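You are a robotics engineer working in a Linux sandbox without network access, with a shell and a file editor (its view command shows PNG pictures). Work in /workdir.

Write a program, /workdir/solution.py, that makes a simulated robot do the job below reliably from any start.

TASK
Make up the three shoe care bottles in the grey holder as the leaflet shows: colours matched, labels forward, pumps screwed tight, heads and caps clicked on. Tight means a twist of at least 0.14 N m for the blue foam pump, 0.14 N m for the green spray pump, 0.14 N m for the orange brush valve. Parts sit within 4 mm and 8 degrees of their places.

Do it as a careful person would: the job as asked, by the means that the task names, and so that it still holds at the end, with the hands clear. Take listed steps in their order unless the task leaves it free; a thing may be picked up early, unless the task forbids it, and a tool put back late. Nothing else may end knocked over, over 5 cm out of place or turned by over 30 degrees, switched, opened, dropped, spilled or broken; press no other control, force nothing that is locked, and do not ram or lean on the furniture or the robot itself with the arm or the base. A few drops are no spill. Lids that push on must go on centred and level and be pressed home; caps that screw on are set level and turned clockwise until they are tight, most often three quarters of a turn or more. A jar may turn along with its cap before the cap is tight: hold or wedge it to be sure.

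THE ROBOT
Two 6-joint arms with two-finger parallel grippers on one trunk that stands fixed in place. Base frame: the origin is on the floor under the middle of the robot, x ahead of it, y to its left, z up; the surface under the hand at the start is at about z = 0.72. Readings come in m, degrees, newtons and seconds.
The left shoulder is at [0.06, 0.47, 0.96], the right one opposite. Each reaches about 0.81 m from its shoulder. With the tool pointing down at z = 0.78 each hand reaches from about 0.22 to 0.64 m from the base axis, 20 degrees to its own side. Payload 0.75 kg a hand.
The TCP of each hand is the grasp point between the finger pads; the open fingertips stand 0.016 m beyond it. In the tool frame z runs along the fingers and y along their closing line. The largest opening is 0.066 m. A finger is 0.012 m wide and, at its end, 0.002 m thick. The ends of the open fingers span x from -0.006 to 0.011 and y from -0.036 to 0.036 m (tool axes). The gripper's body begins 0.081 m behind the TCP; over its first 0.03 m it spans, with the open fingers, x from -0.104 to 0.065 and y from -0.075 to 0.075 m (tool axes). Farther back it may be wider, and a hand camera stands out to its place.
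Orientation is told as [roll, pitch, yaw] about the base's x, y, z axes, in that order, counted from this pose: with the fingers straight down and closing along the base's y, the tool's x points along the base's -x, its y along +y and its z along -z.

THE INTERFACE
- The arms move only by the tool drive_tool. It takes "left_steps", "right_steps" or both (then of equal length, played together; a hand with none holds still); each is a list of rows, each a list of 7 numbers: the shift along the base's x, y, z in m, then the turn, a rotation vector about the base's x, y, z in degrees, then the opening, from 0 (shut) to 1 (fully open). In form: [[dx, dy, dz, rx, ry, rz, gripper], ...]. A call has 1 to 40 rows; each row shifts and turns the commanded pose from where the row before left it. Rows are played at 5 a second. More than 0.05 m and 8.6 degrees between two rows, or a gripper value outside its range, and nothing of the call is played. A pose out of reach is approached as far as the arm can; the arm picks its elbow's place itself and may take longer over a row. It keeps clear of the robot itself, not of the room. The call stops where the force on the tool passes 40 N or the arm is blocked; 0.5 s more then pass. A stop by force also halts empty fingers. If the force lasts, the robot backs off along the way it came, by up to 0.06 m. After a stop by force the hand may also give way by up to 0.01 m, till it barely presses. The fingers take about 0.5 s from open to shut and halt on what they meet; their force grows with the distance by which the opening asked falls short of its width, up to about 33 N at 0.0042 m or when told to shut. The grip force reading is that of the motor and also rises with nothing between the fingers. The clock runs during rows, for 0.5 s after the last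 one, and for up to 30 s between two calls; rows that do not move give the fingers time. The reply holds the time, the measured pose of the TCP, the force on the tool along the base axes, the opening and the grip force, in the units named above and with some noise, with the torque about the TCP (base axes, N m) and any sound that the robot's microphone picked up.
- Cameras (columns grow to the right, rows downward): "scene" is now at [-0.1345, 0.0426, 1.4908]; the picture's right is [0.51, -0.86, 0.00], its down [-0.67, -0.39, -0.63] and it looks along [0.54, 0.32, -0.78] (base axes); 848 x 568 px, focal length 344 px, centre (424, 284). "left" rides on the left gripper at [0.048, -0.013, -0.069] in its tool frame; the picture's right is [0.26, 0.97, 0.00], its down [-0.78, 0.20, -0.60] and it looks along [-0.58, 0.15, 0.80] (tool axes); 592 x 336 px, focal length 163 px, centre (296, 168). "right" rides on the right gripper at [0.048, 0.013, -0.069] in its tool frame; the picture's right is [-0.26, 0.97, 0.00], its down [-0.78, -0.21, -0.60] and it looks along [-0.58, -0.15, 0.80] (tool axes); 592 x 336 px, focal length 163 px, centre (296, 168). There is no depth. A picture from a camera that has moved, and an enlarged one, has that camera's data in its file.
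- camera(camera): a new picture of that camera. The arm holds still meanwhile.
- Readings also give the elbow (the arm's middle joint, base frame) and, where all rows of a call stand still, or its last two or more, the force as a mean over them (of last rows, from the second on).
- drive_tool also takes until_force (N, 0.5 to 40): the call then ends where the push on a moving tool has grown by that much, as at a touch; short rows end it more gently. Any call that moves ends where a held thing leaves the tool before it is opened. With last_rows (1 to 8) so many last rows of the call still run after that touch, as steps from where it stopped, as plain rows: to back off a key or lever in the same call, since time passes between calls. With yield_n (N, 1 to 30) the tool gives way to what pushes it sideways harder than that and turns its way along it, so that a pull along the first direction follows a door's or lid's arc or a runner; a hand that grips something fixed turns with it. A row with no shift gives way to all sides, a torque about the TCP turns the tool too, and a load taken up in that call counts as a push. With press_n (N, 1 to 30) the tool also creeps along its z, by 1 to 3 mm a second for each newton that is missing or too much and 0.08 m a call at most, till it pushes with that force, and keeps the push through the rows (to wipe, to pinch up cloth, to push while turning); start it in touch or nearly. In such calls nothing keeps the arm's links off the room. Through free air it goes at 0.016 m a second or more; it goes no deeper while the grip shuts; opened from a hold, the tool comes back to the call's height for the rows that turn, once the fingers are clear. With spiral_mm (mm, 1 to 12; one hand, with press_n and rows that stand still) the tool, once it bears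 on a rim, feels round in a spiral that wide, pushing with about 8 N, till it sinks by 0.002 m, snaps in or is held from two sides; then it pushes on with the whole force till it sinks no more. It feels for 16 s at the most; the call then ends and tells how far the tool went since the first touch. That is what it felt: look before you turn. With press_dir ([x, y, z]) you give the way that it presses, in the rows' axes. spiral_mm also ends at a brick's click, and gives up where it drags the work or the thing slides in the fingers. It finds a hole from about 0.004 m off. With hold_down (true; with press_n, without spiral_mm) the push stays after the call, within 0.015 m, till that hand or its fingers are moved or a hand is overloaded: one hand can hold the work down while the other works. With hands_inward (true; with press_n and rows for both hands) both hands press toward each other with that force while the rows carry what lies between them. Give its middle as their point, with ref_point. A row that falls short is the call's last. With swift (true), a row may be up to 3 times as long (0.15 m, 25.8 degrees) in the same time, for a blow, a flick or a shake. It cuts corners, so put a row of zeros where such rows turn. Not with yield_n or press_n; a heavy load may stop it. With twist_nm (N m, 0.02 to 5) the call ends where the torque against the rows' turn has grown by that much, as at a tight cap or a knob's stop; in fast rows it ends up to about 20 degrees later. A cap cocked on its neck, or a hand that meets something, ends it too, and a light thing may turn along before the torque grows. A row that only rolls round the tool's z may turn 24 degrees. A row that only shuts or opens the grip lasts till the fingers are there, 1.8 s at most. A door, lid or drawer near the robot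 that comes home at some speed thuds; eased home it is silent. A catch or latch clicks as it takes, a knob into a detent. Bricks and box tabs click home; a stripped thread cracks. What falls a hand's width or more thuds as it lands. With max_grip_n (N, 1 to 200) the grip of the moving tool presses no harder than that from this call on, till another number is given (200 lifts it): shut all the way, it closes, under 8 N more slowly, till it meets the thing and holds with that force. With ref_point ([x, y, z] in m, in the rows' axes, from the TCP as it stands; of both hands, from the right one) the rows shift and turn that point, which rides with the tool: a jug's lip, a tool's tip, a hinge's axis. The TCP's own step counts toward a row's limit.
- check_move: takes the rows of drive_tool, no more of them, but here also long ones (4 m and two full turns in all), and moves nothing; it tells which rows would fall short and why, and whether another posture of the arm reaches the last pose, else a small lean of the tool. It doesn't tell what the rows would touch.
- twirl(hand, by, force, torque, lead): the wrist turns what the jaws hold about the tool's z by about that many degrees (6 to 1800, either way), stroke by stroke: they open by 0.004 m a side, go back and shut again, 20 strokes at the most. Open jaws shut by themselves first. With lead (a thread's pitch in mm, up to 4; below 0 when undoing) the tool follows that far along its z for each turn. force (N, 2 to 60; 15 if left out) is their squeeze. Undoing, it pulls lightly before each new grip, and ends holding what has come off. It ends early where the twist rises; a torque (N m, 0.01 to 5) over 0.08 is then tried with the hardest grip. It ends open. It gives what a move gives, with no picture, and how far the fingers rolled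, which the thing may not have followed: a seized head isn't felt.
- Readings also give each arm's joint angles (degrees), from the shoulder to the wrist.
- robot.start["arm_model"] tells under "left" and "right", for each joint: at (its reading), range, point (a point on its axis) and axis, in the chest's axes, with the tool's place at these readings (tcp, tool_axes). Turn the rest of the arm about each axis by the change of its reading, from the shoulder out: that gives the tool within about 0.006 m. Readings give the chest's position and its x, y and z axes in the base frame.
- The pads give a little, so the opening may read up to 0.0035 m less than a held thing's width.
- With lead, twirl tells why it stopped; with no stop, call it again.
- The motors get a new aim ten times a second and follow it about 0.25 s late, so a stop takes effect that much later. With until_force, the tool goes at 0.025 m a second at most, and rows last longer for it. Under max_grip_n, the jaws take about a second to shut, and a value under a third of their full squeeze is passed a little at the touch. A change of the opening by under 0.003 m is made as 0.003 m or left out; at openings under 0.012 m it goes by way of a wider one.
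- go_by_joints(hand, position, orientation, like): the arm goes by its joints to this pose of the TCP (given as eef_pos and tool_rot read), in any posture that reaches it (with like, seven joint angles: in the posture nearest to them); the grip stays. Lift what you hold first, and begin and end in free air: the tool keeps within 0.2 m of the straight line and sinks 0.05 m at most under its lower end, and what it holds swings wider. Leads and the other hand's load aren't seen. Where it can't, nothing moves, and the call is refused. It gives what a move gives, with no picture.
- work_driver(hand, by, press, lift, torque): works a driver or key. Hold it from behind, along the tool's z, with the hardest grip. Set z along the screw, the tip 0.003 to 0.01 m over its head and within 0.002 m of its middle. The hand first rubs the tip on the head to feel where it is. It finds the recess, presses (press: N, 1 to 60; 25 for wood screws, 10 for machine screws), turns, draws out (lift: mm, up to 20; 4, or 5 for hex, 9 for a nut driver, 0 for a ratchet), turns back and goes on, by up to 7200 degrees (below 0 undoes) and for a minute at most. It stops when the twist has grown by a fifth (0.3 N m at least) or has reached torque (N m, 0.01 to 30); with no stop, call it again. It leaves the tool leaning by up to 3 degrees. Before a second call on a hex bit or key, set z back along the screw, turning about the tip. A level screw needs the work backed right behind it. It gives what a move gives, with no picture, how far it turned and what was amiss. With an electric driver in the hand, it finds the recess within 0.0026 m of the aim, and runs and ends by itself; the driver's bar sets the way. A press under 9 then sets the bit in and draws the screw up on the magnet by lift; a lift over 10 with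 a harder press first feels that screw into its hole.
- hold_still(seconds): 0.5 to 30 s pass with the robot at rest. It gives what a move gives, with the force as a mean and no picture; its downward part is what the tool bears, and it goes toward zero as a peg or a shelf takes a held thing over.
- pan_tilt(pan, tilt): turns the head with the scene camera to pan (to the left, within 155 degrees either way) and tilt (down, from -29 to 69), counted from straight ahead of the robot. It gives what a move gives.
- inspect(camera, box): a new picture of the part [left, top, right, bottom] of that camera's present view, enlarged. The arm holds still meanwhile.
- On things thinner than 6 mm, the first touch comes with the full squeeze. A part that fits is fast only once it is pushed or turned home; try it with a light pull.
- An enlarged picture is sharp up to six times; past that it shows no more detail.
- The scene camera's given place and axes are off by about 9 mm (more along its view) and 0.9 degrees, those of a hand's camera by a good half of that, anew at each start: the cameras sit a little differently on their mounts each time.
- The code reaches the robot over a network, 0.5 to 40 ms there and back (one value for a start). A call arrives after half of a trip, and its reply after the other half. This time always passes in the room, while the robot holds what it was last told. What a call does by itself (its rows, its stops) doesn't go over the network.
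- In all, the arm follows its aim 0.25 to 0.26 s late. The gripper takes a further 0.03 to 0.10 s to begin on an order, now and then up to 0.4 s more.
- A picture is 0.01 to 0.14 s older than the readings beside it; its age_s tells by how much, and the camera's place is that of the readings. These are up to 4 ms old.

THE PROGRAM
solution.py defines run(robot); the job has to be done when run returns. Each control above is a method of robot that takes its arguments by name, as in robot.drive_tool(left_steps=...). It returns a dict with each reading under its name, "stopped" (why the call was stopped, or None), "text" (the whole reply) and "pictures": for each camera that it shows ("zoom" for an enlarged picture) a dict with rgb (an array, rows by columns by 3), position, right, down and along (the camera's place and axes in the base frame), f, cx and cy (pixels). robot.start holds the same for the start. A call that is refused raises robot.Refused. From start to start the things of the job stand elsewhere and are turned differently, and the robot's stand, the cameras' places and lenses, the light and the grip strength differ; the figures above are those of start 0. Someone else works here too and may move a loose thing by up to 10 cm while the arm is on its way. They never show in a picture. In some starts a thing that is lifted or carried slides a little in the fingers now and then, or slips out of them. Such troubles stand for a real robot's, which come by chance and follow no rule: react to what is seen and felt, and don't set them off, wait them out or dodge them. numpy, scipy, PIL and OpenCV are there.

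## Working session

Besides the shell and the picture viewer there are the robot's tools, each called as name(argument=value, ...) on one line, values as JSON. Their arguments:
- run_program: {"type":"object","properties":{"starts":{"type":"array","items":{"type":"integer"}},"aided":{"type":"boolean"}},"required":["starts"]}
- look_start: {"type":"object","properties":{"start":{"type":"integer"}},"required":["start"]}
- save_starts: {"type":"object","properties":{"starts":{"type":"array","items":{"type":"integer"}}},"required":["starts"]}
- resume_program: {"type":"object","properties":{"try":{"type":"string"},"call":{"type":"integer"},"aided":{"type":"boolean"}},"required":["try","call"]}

Start 0 reads:
time: 0.0
left_eef_pos: [0.3374, 0.4274, 1.0435]
left_tool_rot: [0.1, 1.1, 0.0]
left_ft_force: [0.8, 0.0, 0.2]
left_wrist_torque: [-0.02, 0.04, -0.01]
left_width: 0.066
left_grasp_force: 0.0
left_joint angles: [8.7, -14.0, 0.0, 108.3, 0.0, 86.9, 8.6]
left_elbow: [0.0449, 0.4722, 1.2649]
right_eef_pos: [0.2833, 0.0382, 0.9392]
right_tool_rot: [-1.3, 0.7, 0.6]
right_ft_force: [0.0, 0.0, 0.0]
right_wrist_torque: [0.02, -0.01, 0.01]
right_width: 0.066
right_grasp_force: 0.1
right_joint angles: [66.2, 47.2, 0.0, 39.2, 0.1, 95.0, 65.6]
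right_elbow: [0.165, -0.231, 1.1201]
chest position: [0.0001, 0.0001, 0.9599]
chest axes: [[1.0, 0.0, 0.0], [0.0, 1.0, 0.0], [0.0, 0.0, 1.0]]
head pan, tilt: [30.4, 51.0]
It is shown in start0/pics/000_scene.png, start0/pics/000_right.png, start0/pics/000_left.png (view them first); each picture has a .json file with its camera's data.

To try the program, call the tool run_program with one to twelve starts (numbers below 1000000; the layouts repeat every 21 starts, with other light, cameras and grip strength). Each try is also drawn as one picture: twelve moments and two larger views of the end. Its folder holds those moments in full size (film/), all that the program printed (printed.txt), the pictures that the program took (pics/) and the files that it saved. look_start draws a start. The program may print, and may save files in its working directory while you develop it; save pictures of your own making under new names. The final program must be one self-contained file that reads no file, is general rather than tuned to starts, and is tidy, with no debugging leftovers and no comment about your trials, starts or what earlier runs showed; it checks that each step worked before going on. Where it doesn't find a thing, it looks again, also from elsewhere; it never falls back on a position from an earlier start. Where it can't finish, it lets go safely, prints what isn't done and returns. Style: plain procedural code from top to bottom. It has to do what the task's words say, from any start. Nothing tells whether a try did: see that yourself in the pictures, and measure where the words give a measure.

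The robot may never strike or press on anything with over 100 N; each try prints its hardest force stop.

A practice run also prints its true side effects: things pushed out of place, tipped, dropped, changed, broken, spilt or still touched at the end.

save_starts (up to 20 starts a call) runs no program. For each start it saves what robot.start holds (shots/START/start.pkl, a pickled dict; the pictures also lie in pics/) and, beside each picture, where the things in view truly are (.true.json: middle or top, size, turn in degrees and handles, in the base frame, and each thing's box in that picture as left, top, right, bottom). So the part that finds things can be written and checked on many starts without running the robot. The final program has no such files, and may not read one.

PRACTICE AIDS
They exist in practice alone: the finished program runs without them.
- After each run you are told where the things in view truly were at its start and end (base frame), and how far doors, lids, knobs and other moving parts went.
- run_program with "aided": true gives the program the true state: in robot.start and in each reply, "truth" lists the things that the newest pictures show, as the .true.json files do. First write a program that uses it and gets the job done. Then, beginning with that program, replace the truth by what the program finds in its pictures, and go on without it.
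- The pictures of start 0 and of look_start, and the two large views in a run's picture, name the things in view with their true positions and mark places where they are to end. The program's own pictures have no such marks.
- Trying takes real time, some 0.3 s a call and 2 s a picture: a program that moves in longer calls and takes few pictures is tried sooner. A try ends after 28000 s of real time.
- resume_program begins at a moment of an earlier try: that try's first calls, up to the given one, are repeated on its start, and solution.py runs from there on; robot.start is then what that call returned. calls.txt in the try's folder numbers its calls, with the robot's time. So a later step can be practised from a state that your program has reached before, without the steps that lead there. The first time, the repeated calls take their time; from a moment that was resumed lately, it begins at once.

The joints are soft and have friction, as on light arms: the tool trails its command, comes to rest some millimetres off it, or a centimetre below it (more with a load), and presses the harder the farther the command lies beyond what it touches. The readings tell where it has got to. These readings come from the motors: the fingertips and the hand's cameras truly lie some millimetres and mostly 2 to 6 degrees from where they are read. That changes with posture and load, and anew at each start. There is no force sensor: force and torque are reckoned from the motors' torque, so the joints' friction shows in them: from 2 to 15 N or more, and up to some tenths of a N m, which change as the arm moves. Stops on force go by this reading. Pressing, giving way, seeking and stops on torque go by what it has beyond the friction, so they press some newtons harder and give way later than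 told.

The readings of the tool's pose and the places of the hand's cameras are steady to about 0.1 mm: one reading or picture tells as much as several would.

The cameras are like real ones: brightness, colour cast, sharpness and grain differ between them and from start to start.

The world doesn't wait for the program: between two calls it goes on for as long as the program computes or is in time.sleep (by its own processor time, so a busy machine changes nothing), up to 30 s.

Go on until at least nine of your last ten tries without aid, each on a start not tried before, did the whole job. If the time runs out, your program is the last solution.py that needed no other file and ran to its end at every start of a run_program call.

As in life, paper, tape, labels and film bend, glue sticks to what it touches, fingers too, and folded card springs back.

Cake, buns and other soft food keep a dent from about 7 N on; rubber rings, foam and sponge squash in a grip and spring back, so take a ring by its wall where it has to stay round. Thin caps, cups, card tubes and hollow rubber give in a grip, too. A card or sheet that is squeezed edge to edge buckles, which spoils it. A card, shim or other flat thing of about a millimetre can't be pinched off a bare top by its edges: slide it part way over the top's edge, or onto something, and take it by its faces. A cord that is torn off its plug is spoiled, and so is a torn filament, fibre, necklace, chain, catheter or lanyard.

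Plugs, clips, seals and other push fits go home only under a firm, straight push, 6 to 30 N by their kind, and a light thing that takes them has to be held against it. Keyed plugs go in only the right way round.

```bash
cd /workdir; ls -laR . | head -50; cat start0/pics/*.json; nproc; python3 -c "import cv2, numpy, scipy; print(cv2.__version__, numpy.__version__, scipy.__version__)"
```

```text
.:
total 16
drwxr-xr-x  4 agent agent 4096 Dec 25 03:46 .
drwxr-xr-x 22 root  root  4096 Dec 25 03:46 ..
drwxr-xr-x  2 agent agent 4096 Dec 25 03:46 pics
drwxr-xr-x  3 agent agent 4096 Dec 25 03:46 start0

./pics:
total 8
drwxr-xr-x 2 agent agent 4096 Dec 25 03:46 .
drwxr-xr-x 4 agent agent 4096 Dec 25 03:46 ..

./start0:
total 12
drwxr-xr-x 3 agent agent 4096 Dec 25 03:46 .
drwxr-xr-x 4 agent agent 4096 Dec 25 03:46 ..
drwxr-xr-x 2 agent agent 4096 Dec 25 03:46 pics

./start0/pics:
total 1264
drwxr-xr-x 2 agent agent   4096 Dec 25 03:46 .
drwxr-xr-x 3 agent agent   4096 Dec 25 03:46 ..
-rw-r--r-- 1 agent agent    198 Jan  1  1970 000_left.json
-rw-r--r-- 1 agent agent 262964 Jan  1  1970 000_left.png
-rw-r--r-- 1 agent agent    199 Jan  1  1970 000_right.json
-rw-r--r-- 1 agent agent 335779 Jan  1  1970 000_right.png
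-rw-r--r-- 1 agent agent    198 Jan  1  1970 000_scene.json
-rw-r--r-- 1 agent agent 670243 Jan  1  1970 000_scene.png
{"position": [0.2912, 0.4154, 1.1143], "right": [-0.2551, 0.9669, 0.0061], "down": [0.7866, 0.2038, 0.5828], "along": [0.5623, 0.1536, -0.8125], "f": 162.8, "cx": 296.0, "cy": 168.0, "age_s": 0.048}{"position": [0.236, 0.0523, 1.0087], "right": [0.2452, 0.9691, -0.0246], "down": [0.7846, -0.1834, 0.5923], "along": [0.5695, -0.1645, -0.8053], "f": 162.8, "cx": 296.0, "cy": 168.0, "age_s": 0.031}{"position": [-0.1345, 0.0426, 1.4908], "right": [0.506, -0.8625, 0.0], "down": [-0.6707, -0.3935, -0.6287], "along": [0.5423, 0.3181, -0.7776], "f": 343.6, "cx": 424.0, "cy": 284.0, "age_s": 0.029}2
4.12.0 2.3.5 1.16.1
```

View /workdir/start0/pics/000_scene.png

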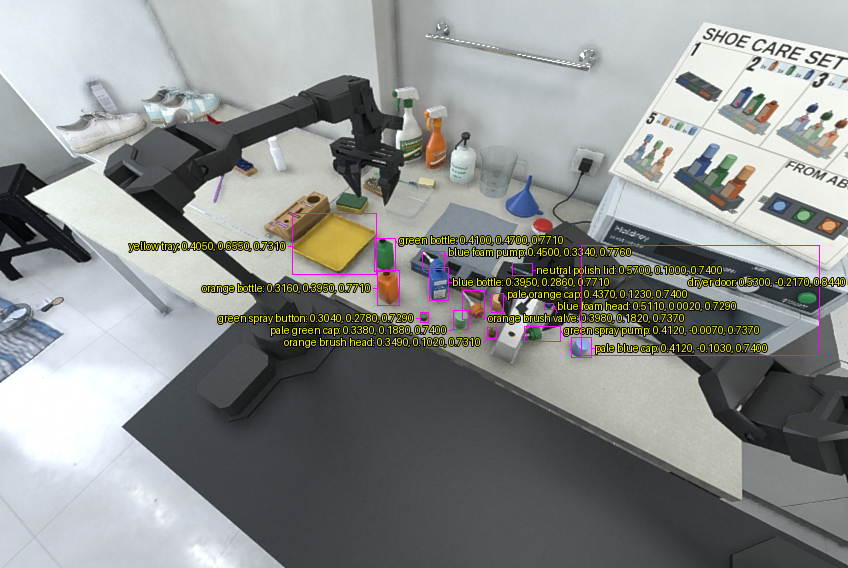

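View /workdir/start0/pics/000_right.png

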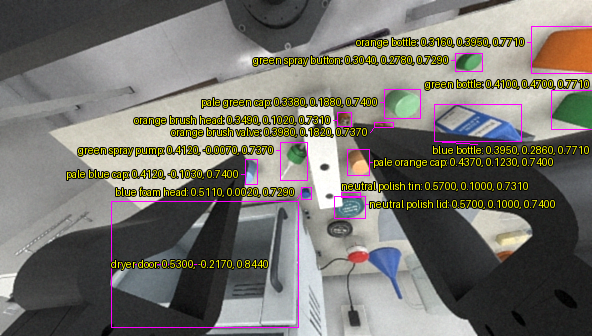

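View /workdir/start0/pics/000_left.png

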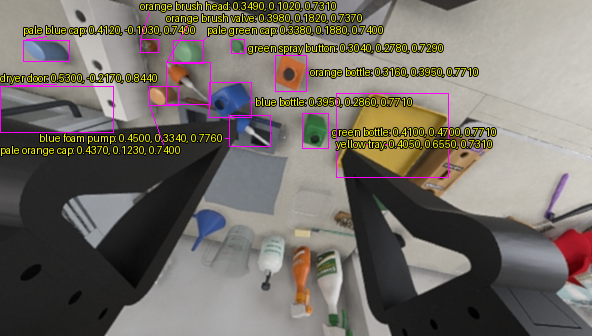

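save_starts(starts=[0,1,2,3,4,5,6,7,8,9,10,11,12,13,14,15,16,17,18,19])

```text
shots/0: start.pkl, pics/000_scene.true.json, pics/000_right.true.json, pics/000_left.true.json
shots/1: start.pkl, pics/000_scene.true.json, pics/000_right.true.json, pics/000_left.true.json
shots/2: start.pkl, pics/000_scene.true.json, pics/000_right.true.json, pics/000_left.true.json
shots/3: start.pkl, pics/000_scene.true.json, pics/000_right.true.json, pics/000_left.true.json
shots/4: start.pkl, pics/000_scene.true.json, pics/000_right.true.json, pics/000_left.true.json
shots/5: start.pkl, pics/000_scene.true.json, pics/000_right.true.json, pics/000_left.true.json
shots/6: start.pkl, pics/000_scene.true.json, pics/000_right.true.json, pics/000_left.true.json
shots/7: start.pkl, pics/000_scene.true.json, pics/000_right.true.json, pics/000_left.true.json
shots/8: start.pkl, pics/000_scene.true.json, pics/000_right.true.json, pics/000_left.true.json
shots/9: start.pkl, pics/000_scene.true.json, pics/000_right.true.json, pics/000_left.true.json
shots/10: start.pkl, pics/000_scene.true.json, pics/000_right.true.json, pics/000_left.true.json
shots/11: start.pkl, pics/000_scene.true.json, pics/000_right.true.json, pics/000_left.true.json
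shots/12: start.pkl, pics/000_scene.true.json, pics/000_right.true.json, pics/000_left.true.json
shots/13: start.pkl, pics/000_scene.true.json, pics/000_right.true.json, pics/000_left.true.json
shots/14: start.pkl, pics/000_scene.true.json, pics/000_right.true.json, pics/000_left.true.json
shots/15: start.pkl, pics/000_scene.true.json, pics/000_right.true.json, pics/000_left.true.json
shots/16: start.pkl, pics/000_scene.true.json, pics/000_right.true.json, pics/000_left.true.json
shots/17: start.pkl, pics/000_scene.true.json, pics/000_right.true.json, pics/000_left.true.json
shots/18: start.pkl, pics/000_scene.true.json, pics/000_right.true.json, pics/000_left.true.json
shots/19: start.pkl, pics/000_scene.true.json, pics/000_right.true.json, pics/000_left.true.json
```

look_start(start=1)

```text
time: 0.0
left_eef_pos: [0.3347, 0.1124, 1.0268]
left_tool_rot: [1.0, 0.8, -0.3]
left_ft_force: [1.0, 0.4, 1.2]
left_wrist_torque: [-0.01, -0.01, -0.02]
left_width: 0.066
left_grasp_force: 0.0
left_joint angles: [52.5, 19.4, 0.0, 70.1, 0.0, 91.9, 52.1]
left_elbow: [0.155, 0.3471, 1.223]
right_eef_pos: [0.359, -0.2143, 1.0498]
right_tool_rot: [-0.8, 0.9, 0.1]
right_ft_force: [0.2, 0.2, 0.2]
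right_wrist_torque: [0.03, -0.01, -0.01]
right_width: 0.066
right_grasp_force: 0.1
right_joint angles: [40.6, 7.4, 0.0, 82.7, 0.0, 91.2, 40.4]
right_elbow: [0.1341, -0.4069, 1.2501]
chest position: [0.0001, -0.0001, 0.9599]
chest axes: [[1.0, -0.0002, 0.0], [0.0002, 1.0, 0.0], [0.0, 0.0, 1.0]]
head pan, tilt: [-10.4, 51.1]
pictures: runs/002_start1/pics/000_scene.png, runs/002_start1/pics/000_right.png, runs/002_start1/pics/000_left.png
```

```bash
cd /workdir; ls -R shots/0 runs; cat shots/0/pics/000_scene.true.json; python3 -c "
import pickle
d=pickle.load(open('shots/0/start.pkl','rb'))
for k,v in d.items():
    if k=='pictures':
        for c,p in v.items(): print(c,{a:(b.shape if hasattr(b,'shape') and a=='rgb' else b) for a,b in p.items()})
    else: print(k,repr(v))
"
```

```text
runs:
002_start1

runs/002_start1:
pics

runs/002_start1/pics:
000_left.json
000_left.png
000_right.json
000_right.png
000_scene.json
000_scene.png

shots/0:
pics
start.pkl

shots/0/pics:
000_left.json
000_left.png
000_left.true.json
000_right.json
000_right.png
000_right.true.json
000_scene.json
000_scene.png
000_scene.true.json
{"time_s": 0.0, "things": [{"name": "blue bottle", "centre": [0.395, 0.286, 0.771], "size": [0.042, 0.042, 0.102], "yaw": -48.0, "tilt": 0, "foot_top_z": [0.72, 0.822], "box": [429, 267, 448, 300]}, {"name": "green bottle", "centre": [0.41, 0.47, 0.771], "size": [0.042, 0.042, 0.102], "yaw": 89.0, "tilt": 0, "foot_top_z": [0.72, 0.822], "box": [374, 238, 395, 271]}, {"name": "orange bottle", "centre": [0.316, 0.395, 0.771], "size": [0.042, 0.042, 0.102], "yaw": 174.0, "tilt": 0, "foot_top_z": [0.72, 0.822], "box": [377, 270, 399, 305]}, {"name": "blue foam pump", "centre": [0.45, 0.334, 0.776], "size": [0.035, 0.035, 0.104], "yaw": 164.0, "tilt": 87, "foot_top_z":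 [0.751, 0.801], "box": [422, 251, 444, 269]}, {"name": "blue foam head", "centre": [0.511, 0.002, 0.729], "size": [0.021, 0.021, 0.018], "yaw": 158.0, "tilt": 0, "foot_top_z": [0.72, 0.738], "box": [544, 303, 553, 309]}, {"name": "pale blue cap", "centre": [0.412, -0.103, 0.74], "size": [0.035, 0.034, 0.04], "yaw": -171.0, "tilt": 0, "foot_top_z": [0.72, 0.76], "box": [571, 337, 591, 357]}, {"name": "green spray pump", "centre": [0.412, -0.007, 0.737], "size": [0.035, 0.035, 0.104], "yaw": -43.0, "tilt": 90, "foot_top_z": [0.72, 0.755], "box": [524, 326, 560, 341]}, {"name": "green spray button", "centre": [0.304, 0.278, 0.729], "size": [0.021, 0.021, 0.018], "yaw": 141.0, "tilt": 0, "foot_top_z": [0.72, 0.738], "box": [420, 312, 428, 322]}, {"name": "pale green cap", "centre": [0.338, 0.188, 0.74], "size": [0.035, 0.034, 0.04], "yaw": 95.0, "tilt": 0, "foot_top_z": [0.72, 0.76], "box": [453, 310, 468, 329]}, {"name": "orange brush valve", "centre": [0.398, 0.182, 0.737], "size": [0.035, 0.035, 0.104], "yaw": 57.0, "tilt": 90, "foot_top_z": [0.72, 0.755], "box": [462, 290, 484, 319]}, {"name": "orange brush head", "centre": [0.349, 0.102, 0.731], "size": [0.021, 0.021, 0.022], "yaw": -7.0, "tilt": 0, "foot_top_z": [0.72, 0.742], "box": [487, 327, 496, 338]}, {"name": "pale orange cap", "centre": [0.437, 0.123, 0.74], "size": [0.035, 0.034, 0.04], "yaw": -10.0, "tilt": 0, "foot_top_z": [0.72, 0.76], "box": [491, 293, 503, 312]}, {"name": "neutral polish lid", "centre": [0.57, 0.1, 0.74], "size": [0.074, 0.074, 0.01], "yaw": -80.0, "tilt": 0, "foot_top_z": [0.735, 0.745], "box": [512, 263, 532, 275]}, {"name": "neutral polish tin", "centre": [0.57, 0.1, 0.731], "size": [0.066, 0.066, 0.021], "yaw": -80.0, "tilt": 0, "foot_top_z": [0.72, 0.741]}, {"name": "dryer door", "centre":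 [0.53, -0.217, 0.844], "handles": [[0.49, -0.047, 0.848]], "moves": "turns", "axis": [0.0, 0.0, 1.0], "pivot": [0.524, -0.438, 0.732], "now": 0.0, "shut_open": [0.0, 110.0], "box": [581, 245, 819, 355]}, {"name": "yellow tray", "centre": [0.405, 0.655, 0.731], "size": [0.19, 0.195, 0.022], "yaw": -90.0, "tilt": 0, "foot_top_z": [0.72, 0.742], "box": [292, 213, 376, 274]}]}stopped None
text 'time: 0.0\nleft_eef_pos: [0.3374, 0.4274, 1.0435]\nleft_tool_rot: [0.1, 1.1, 0.0]\nleft_ft_force: [0.8, 0.0, 0.2]\nleft_wrist_torque: [-0.02, 0.04, -0.01]\nleft_width: 0.066\nleft_grasp_force: 0.0\nleft_joint angles: [8.7, -14.0, 0.0, 108.3, 0.0, 86.9, 8.6]\nleft_elbow: [0.0449, 0.4722, 1.2649]\nright_eef_pos: [0.2833, 0.0382, 0.9392]\nright_tool_rot: [-1.3, 0.7, 0.6]\nright_ft_force: [0.0, 0.0, 0.0]\nright_wrist_torque: [0.02, -0.01, 0.01]\nright_width: 0.066\nright_grasp_force: 0.1\nright_joint angles: [66.2, 47.2, 0.0, 39.2, 0.1, 95.0, 65.6]\nright_elbow: [0.165, -0.231, 1.1201]\nchest position: [0.0001, 0.0001, 0.9599]\nchest axes: [[1.0, 0.0, 0.0], [0.0, 1.0, 0.0], [0.0, 0.0, 1.0]]\nhead pan, tilt: [30.4, 51.0]'
time 0.0
left_eef_pos [0.3374, 0.4274, 1.0435]
left_tool_rot [0.1, 1.1, 0.0]
left_ft_force [0.8, 0.0, 0.2]
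left_wrist_torque [-0.02, 0.04, -0.01]
left_width 0.066
left_grasp_force 0.0
left_joint angles [8.7, -14.0, 0.0, 108.3, 0.0, 86.9, 8.6]
left_elbow [0.0449, 0.4722, 1.2649]
right_eef_pos [0.2833, 0.0382, 0.9392]
right_tool_rot [-1.3, 0.7, 0.6]
right_ft_force [0.0, 0.0, 0.0]
right_wrist_torque [0.02, -0.01, 0.01]
right_width 0.066
right_grasp_force 0.1
right_joint angles [66.2, 47.2, 0.0, 39.2, 0.1, 95.0, 65.6]
right_elbow [0.165, -0.231, 1.1201]
chest position [0.0001, 0.0001, 0.9599]
chest axes [[1.0, 0.0, 0.0], [0.0, 1.0, 0.0], [0.0, 0.0, 1.0]]
head pan, tilt [30.4, 51.0]
scene {'position': array([-0.1345,  0.0426,  1.4908]), 'right': array([ 0.506 , -0.8625,  0.    ]), 'down': array([-0.6707, -0.3935, -0.6287]), 'along': array([ 0.5423,  0.3181, -0.7776]), 'f': 343.6, 'cx': 424.0, 'cy': 284.0, 'age_s': 0.029, 'rgb': (568, 848, 3)}
right {'position': array([0.236 , 0.0523, 1.0087]), 'right': array([ 0.2452,  0.9691, -0.0246]), 'down': array([ 0.7846, -0.1834,  0.5923]), 'along': array([ 0.5695, -0.1645, -0.8053]), 'f': 162.8, 'cx': 296.0, 'cy': 168.0, 'age_s': 0.031, 'rgb': (336, 592, 3)}
left {'position': array([0.2912, 0.4154, 1.1143]), 'right': array([-0.2551,  0.9669,  0.0061]), 'down': array([0.7866, 0.2038, 0.5828]), 'along': array([ 0.5623,  0.1536, -0.8125]), 'f': 162.8, 'cx': 296.0, 'cy': 168.0, 'age_s': 0.048, 'rgb': (336, 592, 3)}
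arm_model {'left': {'at': [8.69, -14.02, 0.0, 108.27, 0.05, 86.85, 8.61], 'range': [[-175.0, 175.0], [-104.0, 70.0], [0.0, 0.0], [2.0, 178.0], [-175.0, 175.0], [-105.0, 126.0], [-175.0, 175.0]], 'point': [[0.06, 0.47, -0.048], [0.06, 0.47, 0.0], [0.06, 0.47, 0.0], [0.0453, 0.4722, 0.3055], [0.2425, 0.4421, 0.2907], [0.341, 0.427, 0.2832], [0.339, 0.4273, 0.1785]], 'axis': [[0.0, 0.0, -1.0], [0.1511, 0.9885, 0.0], [0.0, 0.0, 0.0], [0.1511, 0.9885, 0.0], [-0.9858, 0.1507, 0.0742], [0.1511, 0.9885, -0.0008], [0.0192, -0.0021, 0.9998]], 'slides': [False, False, False, False, False, False, False], 'tcp': [0.3373, 0.4275, 0.0835], 'tool_axes': [[-0.9998, 0.0006, 0.0184], [0.0007, 1.0, 0.0021], [-0.0184, 0.0021, -0.9998]]}, 'right': {'at': [66.25, 47.22, 0.0, 39.18, 0.12, 95.04, 65.56], 'range': [[-175.0, 175.0], [-104.0, 70.0], [0.0, 0.0], [2.0, 178.0], [-175.0, 175.0], [-105.0, 126.0], [-175.0, 175.0]], 'point': [[0.06, -0.47, -0.0481], [0.06, -0.47, 0.0], [0.06, -0.47, 0.0], [0.165, -0.2314, 0.16], [0.2454, -0.0487, 0.1726], [0.2856, 0.0426, 0.1789], [0.2843, 0.0403, 0.0742]], 'axis': [[0.0, 0.0, 1.0], [-0.9153, 0.4028, 0.0], [0.0, 0.0, 0.0], [-0.9153, 0.4028, 0.0], [0.402, 0.9135, 0.0628], [-0.9153, 0.4027, 0.0021], [-0.0121, -0.0221, -0.9997]], 'slides': [False, False, False, False, False, False, False], 'tcp': [0.2833, 0.0382, -0.0208], 'tool_axes': [[-0.9999, -0.0111, 0.0115], [-0.0114, 0.9997, -0.022], [-0.0113, -0.0221, -0.9997]]}}
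```

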